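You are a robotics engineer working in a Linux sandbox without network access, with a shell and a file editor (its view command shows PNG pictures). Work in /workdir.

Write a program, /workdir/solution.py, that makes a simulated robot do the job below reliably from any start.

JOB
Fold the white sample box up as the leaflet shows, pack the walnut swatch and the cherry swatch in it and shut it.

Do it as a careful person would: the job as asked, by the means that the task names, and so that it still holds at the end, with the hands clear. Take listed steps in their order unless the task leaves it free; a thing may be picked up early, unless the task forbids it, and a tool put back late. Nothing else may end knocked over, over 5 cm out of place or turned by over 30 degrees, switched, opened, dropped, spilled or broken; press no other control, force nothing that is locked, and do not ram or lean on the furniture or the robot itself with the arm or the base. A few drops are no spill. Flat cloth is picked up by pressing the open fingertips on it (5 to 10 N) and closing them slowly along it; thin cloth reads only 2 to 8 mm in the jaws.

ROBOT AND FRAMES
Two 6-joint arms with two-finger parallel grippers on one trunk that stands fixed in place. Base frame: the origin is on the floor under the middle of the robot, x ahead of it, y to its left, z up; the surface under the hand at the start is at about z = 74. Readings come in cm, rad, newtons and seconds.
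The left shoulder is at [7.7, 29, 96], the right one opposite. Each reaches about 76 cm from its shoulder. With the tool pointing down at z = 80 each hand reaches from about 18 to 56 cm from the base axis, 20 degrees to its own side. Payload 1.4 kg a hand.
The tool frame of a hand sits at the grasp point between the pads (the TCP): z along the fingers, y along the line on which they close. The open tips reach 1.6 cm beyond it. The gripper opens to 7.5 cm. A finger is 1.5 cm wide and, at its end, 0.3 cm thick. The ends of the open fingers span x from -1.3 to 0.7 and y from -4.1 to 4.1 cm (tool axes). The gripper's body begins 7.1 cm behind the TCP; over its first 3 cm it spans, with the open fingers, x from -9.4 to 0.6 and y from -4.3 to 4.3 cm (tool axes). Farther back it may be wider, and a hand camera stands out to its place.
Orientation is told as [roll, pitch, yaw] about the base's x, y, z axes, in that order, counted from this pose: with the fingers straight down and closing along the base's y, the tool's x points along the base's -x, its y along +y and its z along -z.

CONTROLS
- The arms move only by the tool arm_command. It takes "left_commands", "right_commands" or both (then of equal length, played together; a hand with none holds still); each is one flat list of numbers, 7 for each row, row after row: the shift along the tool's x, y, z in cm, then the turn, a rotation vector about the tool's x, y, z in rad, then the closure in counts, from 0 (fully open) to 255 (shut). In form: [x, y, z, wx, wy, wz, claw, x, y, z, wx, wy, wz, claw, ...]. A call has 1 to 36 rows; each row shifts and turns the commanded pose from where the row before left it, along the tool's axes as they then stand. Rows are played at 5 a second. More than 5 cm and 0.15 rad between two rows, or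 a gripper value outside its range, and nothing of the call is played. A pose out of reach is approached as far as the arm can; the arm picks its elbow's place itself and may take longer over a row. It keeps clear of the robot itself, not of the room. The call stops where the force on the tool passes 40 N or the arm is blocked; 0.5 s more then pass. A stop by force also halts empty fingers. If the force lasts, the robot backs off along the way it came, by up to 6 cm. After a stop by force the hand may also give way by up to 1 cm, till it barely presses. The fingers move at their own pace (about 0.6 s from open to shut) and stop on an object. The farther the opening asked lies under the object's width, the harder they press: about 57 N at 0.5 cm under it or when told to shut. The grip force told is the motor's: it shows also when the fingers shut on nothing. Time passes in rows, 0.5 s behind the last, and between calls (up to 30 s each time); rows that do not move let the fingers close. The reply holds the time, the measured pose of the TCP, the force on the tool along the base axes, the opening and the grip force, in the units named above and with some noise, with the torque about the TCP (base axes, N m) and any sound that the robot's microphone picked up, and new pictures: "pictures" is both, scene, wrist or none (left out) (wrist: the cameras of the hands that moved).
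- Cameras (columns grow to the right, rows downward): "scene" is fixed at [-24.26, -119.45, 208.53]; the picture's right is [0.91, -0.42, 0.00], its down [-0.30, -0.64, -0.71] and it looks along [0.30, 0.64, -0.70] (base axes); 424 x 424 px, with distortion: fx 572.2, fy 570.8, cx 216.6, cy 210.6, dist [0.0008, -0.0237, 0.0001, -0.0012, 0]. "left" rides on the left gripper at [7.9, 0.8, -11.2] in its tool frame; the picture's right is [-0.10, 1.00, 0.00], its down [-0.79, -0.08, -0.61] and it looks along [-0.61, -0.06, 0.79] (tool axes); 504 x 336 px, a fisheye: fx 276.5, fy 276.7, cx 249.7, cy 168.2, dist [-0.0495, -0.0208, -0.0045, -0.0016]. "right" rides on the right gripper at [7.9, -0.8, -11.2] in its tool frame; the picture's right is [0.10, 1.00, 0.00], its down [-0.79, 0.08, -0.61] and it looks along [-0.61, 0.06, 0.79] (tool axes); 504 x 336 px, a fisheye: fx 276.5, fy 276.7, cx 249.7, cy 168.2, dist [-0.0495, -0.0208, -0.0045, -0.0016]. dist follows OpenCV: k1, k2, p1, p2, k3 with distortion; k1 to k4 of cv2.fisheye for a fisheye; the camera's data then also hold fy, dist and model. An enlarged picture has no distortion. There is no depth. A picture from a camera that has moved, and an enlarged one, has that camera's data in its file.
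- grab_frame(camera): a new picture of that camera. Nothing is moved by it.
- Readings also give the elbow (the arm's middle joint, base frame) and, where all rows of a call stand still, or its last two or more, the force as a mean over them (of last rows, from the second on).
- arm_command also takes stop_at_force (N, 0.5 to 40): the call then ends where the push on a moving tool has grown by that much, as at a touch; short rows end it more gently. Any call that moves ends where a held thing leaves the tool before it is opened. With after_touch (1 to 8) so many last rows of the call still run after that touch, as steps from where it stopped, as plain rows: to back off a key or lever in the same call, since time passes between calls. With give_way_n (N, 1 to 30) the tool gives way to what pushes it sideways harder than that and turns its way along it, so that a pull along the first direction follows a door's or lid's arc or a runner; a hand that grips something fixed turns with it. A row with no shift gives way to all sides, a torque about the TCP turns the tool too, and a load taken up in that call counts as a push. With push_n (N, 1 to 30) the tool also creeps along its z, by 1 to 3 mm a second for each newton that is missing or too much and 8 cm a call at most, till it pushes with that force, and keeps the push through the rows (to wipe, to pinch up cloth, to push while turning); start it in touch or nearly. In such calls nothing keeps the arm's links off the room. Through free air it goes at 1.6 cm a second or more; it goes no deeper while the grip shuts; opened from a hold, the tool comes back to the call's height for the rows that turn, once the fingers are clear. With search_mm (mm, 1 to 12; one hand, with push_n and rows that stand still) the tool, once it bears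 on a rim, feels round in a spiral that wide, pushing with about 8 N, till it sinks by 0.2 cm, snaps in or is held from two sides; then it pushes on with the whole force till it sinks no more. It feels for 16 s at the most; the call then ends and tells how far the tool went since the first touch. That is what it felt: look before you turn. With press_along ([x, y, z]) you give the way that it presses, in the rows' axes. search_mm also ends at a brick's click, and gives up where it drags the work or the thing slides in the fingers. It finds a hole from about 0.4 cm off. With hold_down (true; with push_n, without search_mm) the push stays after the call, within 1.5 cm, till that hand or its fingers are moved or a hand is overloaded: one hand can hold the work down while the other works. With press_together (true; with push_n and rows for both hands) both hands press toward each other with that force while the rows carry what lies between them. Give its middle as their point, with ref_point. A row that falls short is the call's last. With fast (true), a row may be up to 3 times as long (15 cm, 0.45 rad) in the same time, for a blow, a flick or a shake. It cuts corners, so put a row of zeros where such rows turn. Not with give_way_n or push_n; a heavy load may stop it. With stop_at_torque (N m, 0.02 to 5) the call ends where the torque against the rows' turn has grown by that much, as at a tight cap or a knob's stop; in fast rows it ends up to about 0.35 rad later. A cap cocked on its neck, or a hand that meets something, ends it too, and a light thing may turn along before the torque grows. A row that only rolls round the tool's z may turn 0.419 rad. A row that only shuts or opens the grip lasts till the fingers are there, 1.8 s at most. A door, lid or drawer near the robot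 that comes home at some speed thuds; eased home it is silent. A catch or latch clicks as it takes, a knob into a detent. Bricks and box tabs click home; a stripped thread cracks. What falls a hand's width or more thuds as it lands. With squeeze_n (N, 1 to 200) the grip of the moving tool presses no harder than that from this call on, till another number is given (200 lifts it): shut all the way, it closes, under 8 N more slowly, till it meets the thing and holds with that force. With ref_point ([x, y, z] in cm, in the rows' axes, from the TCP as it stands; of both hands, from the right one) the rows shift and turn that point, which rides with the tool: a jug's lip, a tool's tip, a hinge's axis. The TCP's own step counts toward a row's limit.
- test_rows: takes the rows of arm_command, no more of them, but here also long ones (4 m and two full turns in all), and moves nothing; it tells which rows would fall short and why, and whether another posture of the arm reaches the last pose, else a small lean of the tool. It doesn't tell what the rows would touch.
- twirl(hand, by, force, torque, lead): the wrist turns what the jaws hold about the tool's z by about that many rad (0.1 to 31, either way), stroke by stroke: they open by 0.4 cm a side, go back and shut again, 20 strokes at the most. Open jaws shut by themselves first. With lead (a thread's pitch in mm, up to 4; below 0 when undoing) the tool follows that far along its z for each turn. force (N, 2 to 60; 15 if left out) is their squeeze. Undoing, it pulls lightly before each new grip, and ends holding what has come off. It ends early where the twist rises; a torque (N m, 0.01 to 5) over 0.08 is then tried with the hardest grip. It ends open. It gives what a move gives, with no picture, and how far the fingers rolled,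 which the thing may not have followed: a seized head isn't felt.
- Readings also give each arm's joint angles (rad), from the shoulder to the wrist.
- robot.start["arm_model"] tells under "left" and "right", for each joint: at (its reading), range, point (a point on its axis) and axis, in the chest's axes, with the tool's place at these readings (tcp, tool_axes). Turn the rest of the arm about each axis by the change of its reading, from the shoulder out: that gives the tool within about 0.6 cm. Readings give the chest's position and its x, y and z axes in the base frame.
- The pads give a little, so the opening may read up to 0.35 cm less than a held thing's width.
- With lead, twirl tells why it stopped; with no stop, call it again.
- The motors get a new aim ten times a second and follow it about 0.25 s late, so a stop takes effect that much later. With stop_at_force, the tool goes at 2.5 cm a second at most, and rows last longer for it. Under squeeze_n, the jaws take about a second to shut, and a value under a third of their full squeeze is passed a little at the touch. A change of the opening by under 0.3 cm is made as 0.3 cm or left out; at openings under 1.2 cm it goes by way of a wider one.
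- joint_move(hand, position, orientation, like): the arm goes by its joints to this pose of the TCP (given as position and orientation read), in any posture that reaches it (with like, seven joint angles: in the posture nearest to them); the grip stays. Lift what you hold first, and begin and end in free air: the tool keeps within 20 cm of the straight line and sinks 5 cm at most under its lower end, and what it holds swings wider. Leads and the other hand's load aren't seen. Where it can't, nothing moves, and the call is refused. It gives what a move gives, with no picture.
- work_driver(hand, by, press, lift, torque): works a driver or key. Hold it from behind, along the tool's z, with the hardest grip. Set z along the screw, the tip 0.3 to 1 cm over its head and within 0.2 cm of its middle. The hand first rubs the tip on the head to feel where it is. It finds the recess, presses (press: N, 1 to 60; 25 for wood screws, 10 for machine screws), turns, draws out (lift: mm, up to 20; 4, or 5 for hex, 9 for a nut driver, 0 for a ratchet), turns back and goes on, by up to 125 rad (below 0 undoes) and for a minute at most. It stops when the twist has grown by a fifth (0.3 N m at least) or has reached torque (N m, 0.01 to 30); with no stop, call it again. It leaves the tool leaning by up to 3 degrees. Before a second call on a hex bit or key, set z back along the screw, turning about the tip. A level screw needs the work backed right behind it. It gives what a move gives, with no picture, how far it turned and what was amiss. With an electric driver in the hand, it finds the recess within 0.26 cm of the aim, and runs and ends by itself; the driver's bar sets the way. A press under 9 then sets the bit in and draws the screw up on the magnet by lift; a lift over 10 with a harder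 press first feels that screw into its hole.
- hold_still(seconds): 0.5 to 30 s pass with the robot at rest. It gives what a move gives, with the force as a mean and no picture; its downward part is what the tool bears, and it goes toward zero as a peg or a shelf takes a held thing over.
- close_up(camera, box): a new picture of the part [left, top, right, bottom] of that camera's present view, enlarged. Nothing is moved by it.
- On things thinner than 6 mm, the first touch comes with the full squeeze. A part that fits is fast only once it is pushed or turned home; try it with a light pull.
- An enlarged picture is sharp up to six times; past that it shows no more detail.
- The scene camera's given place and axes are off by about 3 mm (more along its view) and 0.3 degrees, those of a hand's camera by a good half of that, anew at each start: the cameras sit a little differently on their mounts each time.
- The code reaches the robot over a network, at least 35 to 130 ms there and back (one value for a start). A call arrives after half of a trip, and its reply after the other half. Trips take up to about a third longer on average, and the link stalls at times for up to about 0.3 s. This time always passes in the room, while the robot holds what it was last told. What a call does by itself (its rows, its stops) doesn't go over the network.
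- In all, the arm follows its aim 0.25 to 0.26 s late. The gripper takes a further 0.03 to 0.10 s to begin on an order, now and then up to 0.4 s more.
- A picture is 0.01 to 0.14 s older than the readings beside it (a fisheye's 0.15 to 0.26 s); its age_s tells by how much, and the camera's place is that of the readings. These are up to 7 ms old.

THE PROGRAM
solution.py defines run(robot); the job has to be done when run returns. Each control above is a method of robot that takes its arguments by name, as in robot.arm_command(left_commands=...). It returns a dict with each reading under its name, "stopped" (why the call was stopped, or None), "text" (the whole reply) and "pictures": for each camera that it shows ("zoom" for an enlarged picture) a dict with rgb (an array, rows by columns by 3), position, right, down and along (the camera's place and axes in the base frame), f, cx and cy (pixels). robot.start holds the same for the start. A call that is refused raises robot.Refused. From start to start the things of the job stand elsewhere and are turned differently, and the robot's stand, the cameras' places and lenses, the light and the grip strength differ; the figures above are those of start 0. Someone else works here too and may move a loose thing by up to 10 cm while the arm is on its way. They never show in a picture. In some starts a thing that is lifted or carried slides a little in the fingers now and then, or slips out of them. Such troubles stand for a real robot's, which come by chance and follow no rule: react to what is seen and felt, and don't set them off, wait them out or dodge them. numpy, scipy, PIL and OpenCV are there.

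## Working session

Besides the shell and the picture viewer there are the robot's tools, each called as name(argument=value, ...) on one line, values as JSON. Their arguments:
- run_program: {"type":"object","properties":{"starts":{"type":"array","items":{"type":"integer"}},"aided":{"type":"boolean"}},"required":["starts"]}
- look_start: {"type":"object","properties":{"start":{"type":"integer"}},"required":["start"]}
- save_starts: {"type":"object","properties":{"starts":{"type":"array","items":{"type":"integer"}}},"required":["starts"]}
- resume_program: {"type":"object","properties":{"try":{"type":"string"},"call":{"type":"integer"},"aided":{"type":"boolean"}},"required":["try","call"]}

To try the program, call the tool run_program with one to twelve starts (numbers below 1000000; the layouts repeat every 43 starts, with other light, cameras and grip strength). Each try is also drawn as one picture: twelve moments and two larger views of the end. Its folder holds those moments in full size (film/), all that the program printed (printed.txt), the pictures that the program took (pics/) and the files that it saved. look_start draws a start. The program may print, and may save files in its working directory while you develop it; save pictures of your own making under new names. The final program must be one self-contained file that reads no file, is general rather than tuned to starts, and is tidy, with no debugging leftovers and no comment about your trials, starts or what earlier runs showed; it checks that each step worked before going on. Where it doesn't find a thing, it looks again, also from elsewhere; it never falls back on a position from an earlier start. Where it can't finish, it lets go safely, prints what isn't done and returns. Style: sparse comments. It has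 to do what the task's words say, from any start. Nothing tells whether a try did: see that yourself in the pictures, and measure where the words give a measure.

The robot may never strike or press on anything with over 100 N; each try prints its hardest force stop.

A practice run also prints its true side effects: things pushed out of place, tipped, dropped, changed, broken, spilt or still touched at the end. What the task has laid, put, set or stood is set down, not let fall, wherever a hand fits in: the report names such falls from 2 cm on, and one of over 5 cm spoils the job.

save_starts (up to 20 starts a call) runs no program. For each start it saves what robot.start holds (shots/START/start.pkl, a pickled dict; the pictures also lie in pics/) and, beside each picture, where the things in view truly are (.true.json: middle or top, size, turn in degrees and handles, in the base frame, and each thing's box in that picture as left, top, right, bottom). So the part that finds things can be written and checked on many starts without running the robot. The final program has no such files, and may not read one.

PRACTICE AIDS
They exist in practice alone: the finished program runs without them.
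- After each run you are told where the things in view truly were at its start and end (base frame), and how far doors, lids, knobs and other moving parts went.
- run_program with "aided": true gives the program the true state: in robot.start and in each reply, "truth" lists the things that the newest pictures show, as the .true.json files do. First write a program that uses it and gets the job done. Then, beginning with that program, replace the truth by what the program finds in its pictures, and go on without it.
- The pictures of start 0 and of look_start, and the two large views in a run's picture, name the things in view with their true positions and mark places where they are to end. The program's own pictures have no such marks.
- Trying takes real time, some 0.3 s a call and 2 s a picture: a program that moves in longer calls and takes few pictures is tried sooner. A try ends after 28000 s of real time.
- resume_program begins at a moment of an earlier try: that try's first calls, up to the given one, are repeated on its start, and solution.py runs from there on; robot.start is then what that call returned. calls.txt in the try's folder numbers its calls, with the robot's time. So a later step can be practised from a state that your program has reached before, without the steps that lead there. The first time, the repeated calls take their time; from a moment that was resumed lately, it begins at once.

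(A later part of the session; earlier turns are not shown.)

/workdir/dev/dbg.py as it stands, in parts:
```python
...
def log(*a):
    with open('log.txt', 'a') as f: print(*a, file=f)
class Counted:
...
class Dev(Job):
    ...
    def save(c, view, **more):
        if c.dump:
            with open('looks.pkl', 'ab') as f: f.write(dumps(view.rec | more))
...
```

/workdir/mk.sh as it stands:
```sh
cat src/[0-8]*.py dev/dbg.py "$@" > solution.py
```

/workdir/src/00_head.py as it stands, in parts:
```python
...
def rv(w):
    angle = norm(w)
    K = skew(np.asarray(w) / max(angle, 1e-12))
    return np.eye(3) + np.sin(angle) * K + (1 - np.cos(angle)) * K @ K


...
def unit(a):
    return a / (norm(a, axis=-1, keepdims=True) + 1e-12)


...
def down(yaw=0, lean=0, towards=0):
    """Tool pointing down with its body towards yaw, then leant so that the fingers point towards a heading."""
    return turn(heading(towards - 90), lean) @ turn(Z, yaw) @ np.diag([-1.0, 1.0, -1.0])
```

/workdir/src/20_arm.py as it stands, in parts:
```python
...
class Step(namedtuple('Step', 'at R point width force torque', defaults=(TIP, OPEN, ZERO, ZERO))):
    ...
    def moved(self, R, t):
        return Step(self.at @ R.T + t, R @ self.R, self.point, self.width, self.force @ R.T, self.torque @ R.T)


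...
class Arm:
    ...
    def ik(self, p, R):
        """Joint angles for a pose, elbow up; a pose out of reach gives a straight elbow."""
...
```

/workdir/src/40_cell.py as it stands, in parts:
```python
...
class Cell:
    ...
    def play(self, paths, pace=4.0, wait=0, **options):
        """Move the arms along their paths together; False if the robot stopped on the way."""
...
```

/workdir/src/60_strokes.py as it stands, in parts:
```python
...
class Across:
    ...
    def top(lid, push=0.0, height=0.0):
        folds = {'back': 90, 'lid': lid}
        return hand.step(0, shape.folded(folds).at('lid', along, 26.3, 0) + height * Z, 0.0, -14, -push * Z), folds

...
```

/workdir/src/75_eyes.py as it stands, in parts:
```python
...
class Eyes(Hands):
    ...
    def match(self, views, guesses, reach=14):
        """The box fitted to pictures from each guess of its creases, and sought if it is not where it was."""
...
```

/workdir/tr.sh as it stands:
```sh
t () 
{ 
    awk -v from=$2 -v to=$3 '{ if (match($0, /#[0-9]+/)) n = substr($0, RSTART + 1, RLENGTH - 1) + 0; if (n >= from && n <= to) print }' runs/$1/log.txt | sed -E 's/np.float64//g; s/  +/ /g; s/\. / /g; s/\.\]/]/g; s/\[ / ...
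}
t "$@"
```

```bash
cd /workdir; sh lg4.sh 068_start17 347 | head -24; cat > dev/stats.py <<'EOF'
import re,glob,sys,collections
AB={'far side':['FS'],'near side':['NS'],'far wing':['FW'],'near wing':['NW'],'tuck':['tuck'],'inner':['inner'],'front wall':['front','top','inner'],'back wall':['back','lid','tuck'],'lid':['back','lid','tuck'],
    'near back ear':['NBE','NS'],'far back ear':['FBE','FS'],'near front ear':['NFE','NS'],'far front ear':['FFE','FS']}
rows=collections.defaultdict(list)
for pat in sys.argv[2:]:
  for d in sorted(glob.glob('runs/'+pat)):
    cur=None;prev={}
    for l in open(d+'/log.txt'):
        l=l.replace('np.float64','')
        if m:=re.match(r'#(\d+) ([A-Z_]+) ([a-z ]+): (\w)\w+ (\(.*\)) merit ([\d.]+)',l): cur=m; tr=''
        elif 'TROUBLE' in l or '!!' in l and 'heard' not in l: tr='!'
        elif re.match(r'#\d+ = ',l):
            s={k:int(v) for k,v in re.findall(r'(\w+)=(-?\d+)',l.split('|')[0])}
            if cur:
                opt=re.sub(r"'[a-z ]+', |180, |108, | ",'',cur[5])
                rows[cur[2]].append((cur[3],cur[4],opt,cur[6],[prev.get(k,0) for k in AB[cur[3]]],[s.get(k,0) for k in AB[cur[3]]],d.split('start')[1]+':'+cur[1]+tr))
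            cur=None;prev=s
OK={'PINCH_UP':lambda n,a,b:b[-1]>=9,'TURN_EAR':lambda n,a,b:b[0]>75 and b[1]>78,'CARRY_OVER':lambda n,a,b:b[0]>{'side':78,'wing':86,'tuck':40,'wall':30}[n.split()[-1]],
    'ROLL_OVER':lambda n,a,b:b[0]>75,'LOCK':lambda n,a,b:b[0]>85 and b[1]>82,'LIFT':lambda n,a,b:b[0]+b[1]>9,'SWING':lambda n,a,b:b[0]+b[1]>25,'SHUT':lambda n,a,b:b[0]+b[1]>165,'PRESS_FLUSH':lambda n,a,b:b[0]+b[1]>175}
for k,rs in rows.items():
    if sys.argv[1]!='all' and k not in sys.argv[1].split(','): continue
    bad=[r for r in rs if not OK[k](r[0],r[4],r[5]) or '!' in r[6]]
    print(k,'%d/%d good'%(len(rs)-len(bad),len(rs)))
    for r in bad[:9]: print('    ',*r)
    if sys.argv[1]!='all': print('   good:',collections.Counter((r[0].split()[-1],r[2]) for r in rs if r not in bad))
EOF
python3 - PINCH_UP,CARRY_OVER,ROLL_OVER,LOCK,LIFT '068_*' '067_*' < dev/stats.py | grep -v "good:" | cut -c1-110; python3 - TURN_EAR '068_*' '067_*' < dev/stats.py | cut -c1-250
```

```text
#347 = FFE=87 (38 10 4)
#347 CARRY_OVER front wall: right (0, -1, 0) 0.69
#372 = inner=45 front=47 top=13 (38 10 4) |top=39/13 inner=24/45
#372 ROLL_OVER front wall: right (2.2, -1, 14) 1.43
#402 = inner=77 (38 9 5) |top=43/13 inner=56/77
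#402 ROLL_OVER front wall: right (2.2, -1, 14) 1.43
 !! #418 stopped in row 3 (right hand): the held thing left the tool; the commanded pose is now the measured o
 !! #422 stopped in row 1 (right hand): the held thing left the tool; the commanded pose is now the measured o
#438 = front=51 (40 9 -7) |top=43/13 inner=57/78
#438 ROLL_OVER front wall: right (0, -1, 0) 1.00
#473 = inner=67 front=16 (41 14 -7) |top=47/13 inner=35/67
#473 CARRY_OVER front wall: right (0, -1, 0) 1.18
#504 = front=27 (41 14 -7) |top=59/14 inner=32/68
#504 ROLL_OVER front wall: right (2.2, -1, 28) 1.08
#538 = front=43 back=6 (39 15 -4) |top=53/10 inner=31/68
#538 ROLL_OVER front wall: right (2.2, -1, 14) 1.43
#576 = inner=71 FFE=74 FBE=88 front=30 back=0 (39 14 -5) |FFE=89/74
GAVE UP in front the front wall would not stay folded  (39 14 -5)
END  (39 14 -5)
PINCH_UP 84/92 good
     far side r (-5.5,-1,0) 1.43 [0] [8] 15:95
     near side l (-5.5,-1,0) 1.50 [0] [0] 5:118!
     far wing l (21,1,-14) 1.01 [0] [0] 6:622
     far wing l (22.8,1,-14) 0.94 [0] [0] 6:638
     far wing l (21,1,-14) 1.26 [0] [0] 6:654
     far wing l (22.8,1,-14) 1.37 [0] [0] 6:670
     far wing l (22.8,1,-14) 1.50 [0] [0] 6:686
     near side l (-5.5,1,-14) 0.90 [0] [12] 2:73!
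CARRY_OVER 83/110 good
     near wing l (22.8,1,0,(12,32)) 0.92 [14] [53] 10:832
     near wing r (19.3,1,28,(12,32)) 0.51 [15] [15] 12:546
     near wing r (19.3,1,14,(24,24)) 0.22 [15] [15] 12:579!
     near wing l (24.5,1,0,(12,32)) 1.17 [13] [56] 13:640!
     far side l (5.5,1,14,(12,32)) 1.50 [13] [22] 14:89
     near wing r (19.3,-1,0,(12,32)) 0.84 [15] [57] 14:577
     near wing r (19.3,1,28,(12,12)) 0.88 [14] [45] 15:515
     near side r (-5.5,-1,-14,(12,12)) 0.69 [11] [43] 17:145
     front wall r (0,-1,0) 1.18 [16, 13, 67] [27, 14, 68] 17:473
ROLL_OVER 11/22 good
     front wall r (0,-1,14) 1.15 [47, 35, 18] [90, 78, 101] 0:572!
     front wall r (2.2,-1,14) 1.43 [47, 13, 45] [50, 13, 77] 17:372
     front wall r (2.2,-1,14) 1.43 [50, 13, 77] [51, 13, 78] 17:402!
     front wall r (0,-1,0) 1.00 [51, 13, 78] [16, 13, 67] 17:438
     front wall r (2.2,-1,28) 1.08 [27, 14, 68] [43, 10, 68] 17:504
     front wall r (2.2,-1,14) 1.43 [43, 10, 68] [30, 14, 71] 17:538
     front wall r (0,-1,0) 1.08 [47, 32, 19] [90, 76, 103] 8:355!
     front wall r (0,-1,14) 1.21 [44, 40, 16] [52, 45, 63] 11:292
     front wall r (0,-1,14) 1.21 [52, 45, 63] [51, 23, 74] 11:322!
LOCK 11/16 good
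     front wall l (0,-1,-14) 1.50 [90, 78, 101] [89, 92, 87] 10:494!
     front wall l (0,-1,14) 1.50 [90, 77, 102] [90, 80, 98] 5:440
     front wall l (0,-1,0) 1.50 [90, 76, 103] [90, 76, 103] 8:388!
     front wall l (0,-1,0) 1.50 [90, 79, 100] [90, 81, 98] 1:389
     front wall r (0,-1,0) 1.50 [14, 32, 38] [14, 32, 38] 11:395!
LIFT 10/10 good
TURN_EAR 66/78 good
     near back ear l (-1,18) 1.32 [-25, 86] [89, 75] 0:501
     far front ear r (-1,18) 1.50 [-37, 87] [53, 88] 10:254
     far front ear r (-1,25) 1.50 [53, 87] [46, 87] 10:299!
     far front ear r (-1,18) 1.50 [46, 87] [53, 88] 10:329!
     far front ear r (-1,32) 1.50 [53, 88] [53, 80] 10:359!
     far front ear r (-1,25) 1.50 [53, 80] [87, 78] 10:394
     far front ear r (-1,18) 1.50 [-36, 86] [52, 85] 16:228
     far front ear r (-1,18) 1.50 [52, 85] [45, 84] 16:257!
     far front ear r (-1,25) 1.50 [45, 84] [47, 82] 16:287
   good: Counter({('ear', '(-1,18)'): 32, ('ear', '(1,24)'): 11, ('ear', '(-1,32)'): 9, ('ear', '(1,15)'): 8, ('ear', '(-1,25)'): 6})
```

```bash
cd /workdir; bash tr.sh 068_start17 352 396 120 | grep -E " at |look" | sed -E 's/\([0-9., -]+\)$//' | tail -n +2; echo; bash tr.sh 068_start12 300 420 120 | awk '/ROLL_OVER/{p=1} /NARROW/{if(p)exit} p' | grep " at " | sed -E 's/\([0-9., -]+\)$//'
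```

```text
 #358 r at [0.2 -17 1.9] lag [-0.2 0.6 0.6] F [0 4 1] ff [0 3 1] w4.4 NFE=87 front=4 top=5 inner=20 back=0 FS=88 (38.0, 
 #359 r at [0.1 -15.7 3.9] lag [-0.1 0.1 0.1] F [0 3 2] ff [0 3 1] w4.4 front=11 top=11 inner=29 
 #360 r at [0.1 -14.6 5.5] lag [-0.1 0.3 0.3] F [-1 3 2] ff [0 2 1] w4.4 front=21 top=13 inner=31 
 #361 r at [0.2 -12.1 7.6] lag [-0.2 -0.1 -0.2] F [0 3 0] ff [0 2 0] w4.4 front=42 
 #362 r at [0.1 -9 8.9] lag [-0.1 -0.4 -0.6] F [-1 2 -1] ff [0 2 -1] w4.4 front=68 top=8 inner=24 
 #363 r at [0.1 -6.2 8.9] lag [-0.1 -0.3 -0.6] F [-1 2 -2] ff [0 2 -1] w4.4 NFE=89 front=85 FFE=89 
 #364 r at [0.1 -4.5 7.3] lag [-0.1 -0.3 -0.4] F [0 2 -6] ff [0 2 -5] w4.4 NFE=90 front=91 top=21 inner=35 (38.0, 9.8, 4
 #365 r at [0.1 -3.8 6 ] lag [-0.1 -0.4 -0.5] F [0 0 -7] ff [0 0 -5] w4.4 top=30 inner=50 
 #366 r at [0.2 -4.6 3.8] lag [-0.2 0.5 0.3] F [-1 -1 -5] ff [0 -2 -5] w4.4 NFE=89 front=86 top=32 inner=91 (38.0, 9.8, 
 #374 look l 174/72 err(0.3 -0.0 1) top=38/13 inner=24/45
 #378 look r 256/32 err(0.4 0.2 0) top=38/13 inner=23/45
 #381 r at [2.2 -7.6 7.6] lag [0 0.2 0 ] F [0 1 -1] ff [0 1 -1] w6.1 front=69 top=14 inner=50 
 #382 r at [2.1 -5.6 6.7] lag [0.1 0.5 0.1] F [0 1 -3] ff [0 1 -3] w6.1 front=80 top=17 inner=60 
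 #383 r at [2.2 -4.9 4.8] lag [0 0.8 0.4] F [0 1 -5] ff [0 0 -5] w5.5 front=82 top=24 inner=82 
 #384 r at [2.1 -4.5 4 ] lag [0.1 0.2 0 ] F [0 2 -5] ff [0 0 -5] w4.6 front=88 top=26 inner=88 
 #385 r at [2.1 -3.9 3.4] lag [0.1 -0.7 -0.2] F [0 1 -5] ff [0 1 -5] w4.2 NFE=91 front=90 top=27 inner=90 (38.0, 9.7, 4.
 #386 r at [2.1 -4.6 2.9] lag [0.1 -0.6 -0.5] F [0 2 -4] ff [0 2 -4] w3.4 inner=101 
 #387 r at [1.6 -8.3 -0.1] lag [0.6 0 1.6] F [-1 1 -4] ff [0 2 -9] w3.7 NFE=89 front=88 top=20 inner=118 (38.0, 9.7, 4.0
 #388 r at [1.6 -8.2 -0.1] lag [0.6 -0.1 0.4] F [0 1 -8] ff [0 2 -12] w3.7 top=22 inner=117 
 #389 r at [1.6 -8.3 0 ] lag [0.6 0 0.5] F [1 1 3] ff [0 2 0] w3.8 inner=114 

 #365 r at [0 -7.7 8.2] lag [0 -0.1 -0.3] F [0 1 -1] ff [0 1 -1] w6.0 front=63 NS=86 top=45 inner=17 FFE=88 (39.7, 0.5, 
 #366 r at [0 -5.1 6.6] lag [0 0.1 0.2] F [0 1 -2] ff [0 1 -3] w6.0 front=74 top=60 inner=22 
 #367 r at [0 -4.7 4.9] lag [0 0.6 0.4] F [0 0 -5] ff [0 0 -5] w5.5 top=77 inner=29 
 #368 r at [0 -4.2 4.2] lag [0 0 -0.1] F [0 1 -5] ff [0 0 -5] w4.6 front=80 NS=90 top=81 FS=90 NFE=94 inner=30 FFE=93 (3
 #369 r at [0 -3.9 3.3] lag [0 -0.7 -0.2] F [0 0 -5] ff [0 1 -5] w4.2 front=87 top=87 NFE=91 FFE=89 
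 #370 r at [-0.1 -4.5 2.8] lag [0.1 -0.7 -0.4] F [0 0 -3] ff [0 2 -4] w3.6 top=94 NFE=89 inner=34 
 #371 r at [0.1 -8 1.1] lag [-0.1 -0.3 0.4] F [0 0 -6] ff [0 2 -9] w3.6 front=88 top=97 inner=45 
 #372 r at [0 -8 0.1] lag [0 -0.3 0.3] F [0 0 -10] ff [0 2 -12] w3.6 inner=46 
 #373 r at [-0.1 -8 0 ] lag [0.1 -0.3 0.4] F [0 0 3] ff [0 2 0] w3.7 
```

```bash
cd /workdir; cp -r src old/src_v7
cat > dev/e40.py <<'EOF'
def run(robot):
    c = Dev(Counted(robot)); rng = np.random.default_rng(1); out = []
    for k, (x, z) in enumerate(((33, 88), (47, 88))):
        poses = {arm: np.array([x, 20. * arm.side, z]) for arm in c.arms.values()}
        c.play({arm: [(arm.ik(p, down(0)), None)] for arm, p in poses.items()}, wait=1)
        R = {arm: down(0) for arm in poses}; home = {a: p.copy() for a, p in poses.items()}
        for i in range(45):
            size = rng.choice([0.3, 1, 2.5]); paths = {}
            for arm in poses:
                poses[arm] = poses[arm] + size * unit(rng.normal(size=3) + 0.25 * (home[arm] - poses[arm])); R[arm] = rv(rng.normal(size=3) * 0.02 * size) @ R[arm]
                paths[arm] = [(arm.ik(poses[arm], R[arm]), None)]
            before = {a: (a.aim.copy(), a.reading.copy()) for a in poses}; wait = int(i % 3 == 0) * 2
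            c.play(paths, pace=2.5, wait=wait)
            out.append([(*before[a], a.aim.copy(), a.reading.copy(), np.full(6, wait)) for a in poses])
    np.save('fr.npy', np.array(out))
EOF
sh mk.sh dev/e40.py
```

```text
(no output)
```

run_program(starts=[5,13])

```text
start 5: the program ran to its end; ended at 92 s after 92 calls; force stops 0; side effects: none; picture: runs/069_start5/film.png
truly, at the start (base frame, cm): white sample box middle [35.5, 24.1, 74.1], turned 38.0 degrees; walnut swatch middle [24.6, -10.4, 74.8], turned 90.0 degrees; white sample box inside top [35.4, 24.2, 74.3], turned 38.0 degrees; cherry swatch middle [38.0, -14.0, 74.8], turned -125.0 degrees; white sample box left front ear middle [32.5, 8.2, 74.1], turned to -0.0 degrees (shut 90.0, open 0.0); white sample box back wall middle [29.1, 32.4, 74.1], turned to -0.0 degrees (shut 90.0, open 0.0); white sample box left back ear middle [19.6, 25.1, 74.1], turned to 0.0 degrees (shut 90.0, open 0.0); white sample box left side middle [26.0, 16.7, 74.1], turned to 0.0 degrees (shut 90.0, open 0.0); white sample box lid middle [23.0, 40.3, 74.1], turned to -0.0 degrees (shut 90.0, open 0.0); white sample box right back ear middle [38.6, 39.7, 74.1], turned to 0.0 degrees (shut 90.0, open 0.0); white sample box left lid wing middle [14.1, 33.9, 74.1], turned to 0.0 degrees (shut 90.0, open 0.0); white sample box right side middle [45.0, 31.4, 74.1], turned to 0.0 degrees (shut 90.0, open 0.0); white sample box inner wall middle [45.2, 11.5, 74.1], turned to 0.0 degrees (shut 90.0, open 0.0); white sample box wall top middle [43.5, 13.6, 74.1], turned to -0.0 degrees (shut 90.0, open 0.0); white sample box front wall middle [41.9, 15.7, 74.1], turned to -0.0 degrees (shut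 90.0, open 0.0); white sample box right lid wing middle [31.5, 47.3, 74.1], turned to 0.0 degrees (shut 90.0, open 0.0)
truly, at the end (base frame, cm): white sample box middle [35.5, 24.1, 74.1], turned 38.0 degrees; walnut swatch middle [24.6, -10.4, 74.8], turned 90.0 degrees; white sample box inside top [35.4, 24.2, 74.3], turned 38.0 degrees; cherry swatch middle [38.0, -14.0, 74.8], turned -125.0 degrees; white sample box right front ear middle [51.6, 22.9, 74.1], turned to -0.0 degrees (shut 90.0, open 0.0); white sample box right side middle [45.0, 31.4, 74.1], turned to 0.0 degrees (shut 90.0, open 0.0); white sample box front wall middle [41.9, 15.7, 74.1], turned to -0.0 degrees (shut 90.0, open 0.0); white sample box wall top middle [43.5, 13.6, 74.1], turned to -0.0 degrees (shut 90.0, open 0.0); white sample box inner wall middle [45.2, 11.5, 74.1], turned to 0.0 degrees (shut 90.0, open 0.0); leaflet middle [66.6, 23.2, 87.3], turned -90.0 degrees; white sample box right back ear middle [38.6, 39.7, 74.1], turned to 0.0 degrees (shut 90.0, open 0.0); white sample box left front ear middle [32.5, 8.2, 74.1], turned to -0.0 degrees (shut 90.0, open 0.0); white sample box back wall middle [29.1, 32.4, 74.1], turned to -0.0 degrees (shut 90.0, open 0.0); white sample box left side middle [26.0, 16.7, 74.1], turned to 0.0 degrees (shut 90.0, open 0.0); white sample box left back ear middle [19.6, 25.1, 74.1], turned to 0.0 degrees (shut 90.0, open 0.0); white sample box right lid wing middle [31.5, 47.3, 74.1], turned to 0.0 degrees (shut 90.0, open 0.0)
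truly, parts that move: white sample box left front ear turns from 90 (shut) to 0 (open) degrees: -0 at the start, -0 to -0 on the way, -0 at the end; white sample box back wall turns from 90 (shut) to 0 (open) degrees: -0 at the start, -0 to -0 on the way, -0 at the end; white sample box left back ear turns from 90 (shut) to 0 (open) degrees: 0 at the start, 0 to 0 on the way, 0 at the end; white sample box left side turns from 90 (shut) to 0 (open) degrees: 0 at the start, 0 to 0 on the way, 0 at the end; white sample box lid turns from 90 (shut) to 0 (open) degrees: -0 at the start, -0 to -0 on the way, -0 at the end; white sample box right back ear turns from 90 (shut) to 0 (open) degrees: 0 at the start, 0 to 0 on the way, 0 at the end; white sample box left lid wing turns from 90 (shut) to 0 (open) degrees: 0 at the start, 0 to 0 on the way, 0 at the end; white sample box right side turns from 90 (shut) to 0 (open) degrees: 0 at the start, 0 to 0 on the way, 0 at the end

start 13: the program ran to its end; ended at 92 s after 92 calls; force stops 0; side effects: none; picture: runs/069_start13/film.png
truly, at the start (base frame, cm): white sample box middle [34.1, 25.3, 74.1], turned -2.0 degrees; walnut swatch middle [32.4, -2.4, 74.8], turned 87.0 degrees; white sample box inside top [34.1, 25.5, 74.3], turned -2.0 degrees; cherry swatch middle [45.3, -9.1, 74.8], turned -22.0 degrees; white sample box back wall middle [34.4, 35.8, 74.1], turned to -0.0 degrees (shut 90.0, open 0.0); white sample box right side middle [46.1, 25.0, 74.1], turned to 0.0 degrees (shut 90.0, open 0.0); white sample box right back ear middle [46.3, 35.4, 74.1], turned to 0.0 degrees (shut 90.0, open 0.0); white sample box left side middle [22.0, 25.6, 74.1], turned to 0.0 degrees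 (shut 90.0, open 0.0); white sample box left back ear middle [22.4, 36.1, 74.1], turned to 0.0 degrees (shut 90.0, open 0.0); white sample box lid middle [34.6, 45.8, 74.1], turned to 0.0 degrees (shut 90.0, open 0.0); white sample box front wall middle [33.8, 14.8, 74.1], turned to -0.0 degrees (shut 90.0, open 0.0); white sample box right lid wing middle [45.6, 45.8, 74.1], turned to 0.0 degrees (shut 90.0, open 0.0); white sample box right front ear middle [45.8, 14.2, 74.1], turned to -0.0 degrees (shut 90.0, open 0.0); white sample box wall top middle [33.7, 12.1, 74.1], turned to -0.0 degrees (shut 90.0, open 0.0); white sample box left lid wing middle [23.6, 46.4, 74.1], turned to 0.0 degrees (shut 90.0, open 0.0); white sample box inner wall middle [33.6, 9.4, 74.1], turned to 0.0 degrees (shut 90.0, open 0.0)
truly, at the end (base frame, cm): white sample box middle [34.1, 25.3, 74.1], turned -2.0 degrees; walnut swatch middle [32.4, -2.4, 74.8], turned 87.0 degrees; white sample box inside top [34.1, 25.5, 74.3], turned -2.0 degrees; cherry swatch middle [45.3, -9.1, 74.8], turned -22.0 degrees; white sample box right side middle [46.1, 25.0, 74.1], turned to 0.0 degrees (shut 90.0, open 0.0); leaflet middle [63.2, 20.2, 87.3], turned -94.0 degrees; white sample box right front ear middle [45.8, 14.2, 74.1], turned to -0.0 degrees (shut 90.0, open 0.0); white sample box right back ear middle [46.3, 35.4, 74.1], turned to 0.0 degrees (shut 90.0, open 0.0); white sample box front wall middle [33.8, 14.8, 74.1], turned to -0.0 degrees (shut 90.0, open 0.0); white sample box wall top middle [33.7, 12.1, 74.1], turned to -0.0 degrees (shut 90.0, open 0.0); white sample box back wall middle [34.4, 35.8, 74.1], turned to -0.0 degrees (shut 90.0, open 0.0); white sample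 box inner wall middle [33.6, 9.4, 74.1], turned to 0.0 degrees (shut 90.0, open 0.0); white sample box right lid wing middle [45.6, 45.8, 74.1], turned to 0.0 degrees (shut 90.0, open 0.0); white sample box left side middle [22.0, 25.6, 74.1], turned to 0.0 degrees (shut 90.0, open 0.0); white sample box lid middle [34.6, 45.8, 74.1], turned to 0.0 degrees (shut 90.0, open 0.0); white sample box left front ear middle [21.8, 14.9, 74.1], turned to -0.0 degrees (shut 90.0, open 0.0)
truly, parts that move: white sample box back wall turns from 90 (shut) to 0 (open) degrees: -0 at the start, -0 to -0 on the way, -0 at the end; white sample box right side turns from 90 (shut) to 0 (open) degrees: 0 at the start, 0 to 0 on the way, 0 at the end; white sample box right back ear turns from 90 (shut) to 0 (open) degrees: 0 at the start, 0 to 0 on the way, 0 at the end; white sample box left side turns from 90 (shut) to 0 (open) degrees: 0 at the start, 0 to 0 on the way, 0 at the end; white sample box left back ear turns from 90 (shut) to 0 (open) degrees: 0 at the start, 0 to 0 on the way, 0 at the end; white sample box lid turns from 90 (shut) to 0 (open) degrees: 0 at the start, 0 to 0 on the way, 0 at the end; white sample box front wall turns from 90 (shut) to 0 (open) degrees: -0 at the start, -0 to -0 on the way, -0 at the end; white sample box right lid wing turns from 90 (shut) to 0 (open) degrees: 0 at the start, 0 to 0 on the way, 0 at the end
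```

```bash
cd /workdir; cat > /tmp/t4.py <<'EOF'
import numpy as np
np.set_printoptions(precision=2,suppress=True,linewidth=150)
for s in (5,13):
    D=np.degrees(np.load('runs/069_start%d/fr.npy'%s))
    for k in range(2):
        a0,r0,a1,r1,w=(D[:,k,i] for i in range(5)); e=a1-r1; want=a1-r0; moved=r1-r0
        out=[]
        for j in range(6):
            big=np.abs(moved[:,j])>0.3; A=np.column_stack([np.sign(moved[big,j]),np.ones(big.sum()),moved[big,j]*(w[big,j]==0)])
            x=np.linalg.lstsq(A,e[big,j],rcond=None)[0]; out.append('%.2f%+.2f v%.2f s%.2f'%(*x,np.std(e[big,j]-A@x)))
        print(s,k,' | '.join(out))
D=np.degrees(np.load('runs/069_start5/fr.npy')); a0,r0,a1,r1,w=(D[:,0,i] for i in range(5))
o=np.argsort((a1-r0)[:,1]); print(np.column_stack([(a1-r0)[o,1],(r1-r0)[o,1],w[o,1]>0])[8:-8:3].T)
EOF
python3 /tmp/t4.py
```

```text
5 0 0.14+0.06 v0.03 s0.16 | 0.50-0.18 v0.04 s0.54 | 0.12+0.09 v0.05 s0.41 | 0.18+0.03 v0.02 s0.22 | 0.33-0.18 v0.01 s0.30 | 0.18+0.04 v0.01 s0.22
5 1 0.24-0.10 v0.00 s0.19 | 0.14-0.16 v0.26 s0.84 | -0.38-0.23 v0.33 s1.28 | 0.05-0.05 v0.17 s0.78 | 0.20-0.21 v0.06 s0.32 | 0.28+0.14 v0.02 s0.32
13 0 0.24-0.06 v-0.02 s0.21 | 0.66-0.47 v0.05 s0.55 | 0.18+0.26 v0.07 s0.45 | 0.19-0.11 v0.02 s0.30 | 0.26-0.16 v0.02 s0.24 | 0.28-0.09 v-0.02 s0.23
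13 1 0.19-0.07 v-0.01 s0.11 | -0.15+0.34 v0.28 s1.59 | -0.22-1.31 v0.25 s3.87 | 0.19+0.62 v0.12 s2.23 | 0.32-0.08 v0.00 s0.22 | 0.33+0.12 v-0.03 s0.32
[[-3.13 -3.06 -2.58 -2.03 -1.43 -1.39 -1.06 -0.82 -0.79 -0.6  -0.48 -0.45 -0.24 -0.11 -0.02  0.02  0.1   0.12  0.29  0.72  1.    1.21  1.61  2.18
   2.69]
 [-0.86 -1.32 -2.58 -1.2  -0.29 -0.46  0.   -0.34  0.   -0.23  0.    0.    0.   -0.11  0.11  0.11  0.11  0.    0.29  0.4   0.57  1.38  1.03  2.18
   2.06]
 [ 0.    1.    0.    0.    1.    1.    0.    1.    0.    1.    0.    1.    1.    1.    0.    0.    0.    0.    0.    0.    0.    1.    1.    0.
   1.  ]]
```

```bash
cd /workdir; cat > /tmp/t4.py <<'EOF'
import numpy as np
from scipy.optimize import least_squares
np.set_printoptions(precision=2,suppress=True,linewidth=150)
for s in (5,13):
    D=np.degrees(np.load('runs/069_start%d/fr.npy'%s))
    for k in range(2):
      for sl in (slice(1,45),slice(46,90)):
        a0,r0,a1,r1,w=(D[sl,k,i] for i in range(5)); out=[]
        for j in range(6):
            def res(p): 
                f,b,g=p; want=a1[:,j]-b-r0[:,j]; return (r1-r0)[:,j]-(np.sign(want)*np.maximum(np.abs(want)-f,0)*(1-g)+g*want)
            r=min((least_squares(res,[f0,np.median((a1-r1)[:,j]),0.1],loss='soft_l1',f_scale=0.1) for f0 in (0.2,0.6)),key=lambda r:r.cost)
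            out.append('%.2f%+.1f g%.1f s%.2f'%(*r.x,1.5*np.median(np.abs(r.fun))))
        print(s,k,'|'.join(out))
EOF
python3 /tmp/t4.py; cut -c1-120 runs/069_start13/log.txt | head -3
```

```text
5 0 0.89+0.0 g0.7 s0.12|0.68-0.1 g0.1 s0.11|0.39-0.1 g0.1 s0.20|0.54+0.0 g0.4 s0.12|0.47-0.1 g0.2 s0.13|0.34+0.1 g0.3 s0.14
5 0 0.41+0.1 g0.7 s0.12|0.71-0.6 g0.1 s0.19|0.22+0.3 g0.0 s0.47|0.38-0.0 g0.8 s0.12|0.47-0.5 g0.0 s0.08|0.36-0.1 g0.5 s0.17
5 1 0.57-0.0 g0.5 s0.11|0.82-0.2 g0.2 s0.09|0.60+0.1 g0.3 s0.21|0.95-0.0 g0.8 s0.21|0.52+0.1 g0.4 s0.11|0.77+0.0 g0.5 s0.14
5 1 0.24-0.3 g-0.1 s0.11|0.60-0.8 g-0.2 s0.21|0.76+0.1 g0.3 s0.35|0.09-0.5 g-4.0 s0.26|0.20-0.5 g-1.0 s0.13|0.66+0.3 g0.3 s0.14
13 0 0.56+0.1 g0.6 s0.10|0.85-0.2 g0.2 s0.13|0.43+0.0 g0.1 s0.22|1.30-0.0 g0.7 s0.18|0.37+0.0 g0.3 s0.10|0.48+0.1 g0.3 s0.13
13 0 0.48-0.3 g0.6 s0.08|0.80-0.9 g0.0 s0.18|0.47+0.6 g0.5 s0.34|0.18-0.3 g-0.0 s0.28|0.34-0.4 g0.1 s0.08|0.28-0.3 g0.0 s0.10
13 1 0.41-0.0 g0.5 s0.14|0.58-0.2 g0.0 s0.12|0.48+0.1 g0.3 s0.18|0.32-0.1 g0.1 s0.14|0.33-0.1 g0.0 s0.07|0.47-0.0 g0.5 s0.11
13 1 0.33-0.1 g0.5 s0.07|1.50+0.0 g0.3 s0.36|4.25-3.9 g-0.0 s0.77|2.37+1.3 g0.1 s0.63|0.43-0.1 g0.1 s0.21|0.39+0.4 g0.2 s0.20
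   !! #45 arm_command right hand out of reach, approached as far as the arm can: row 1 (row 1: joint 4 at its end (1 is 
   !! #46 arm_command right hand out of reach, approached as far as the arm can: row 1 (row 1: joint 4 at its end (1 is 
   !! #85 arm_command right hand out of reach, approached as far as the arm can: row 1 (row 1: joint 4 at its end (1 is 
```

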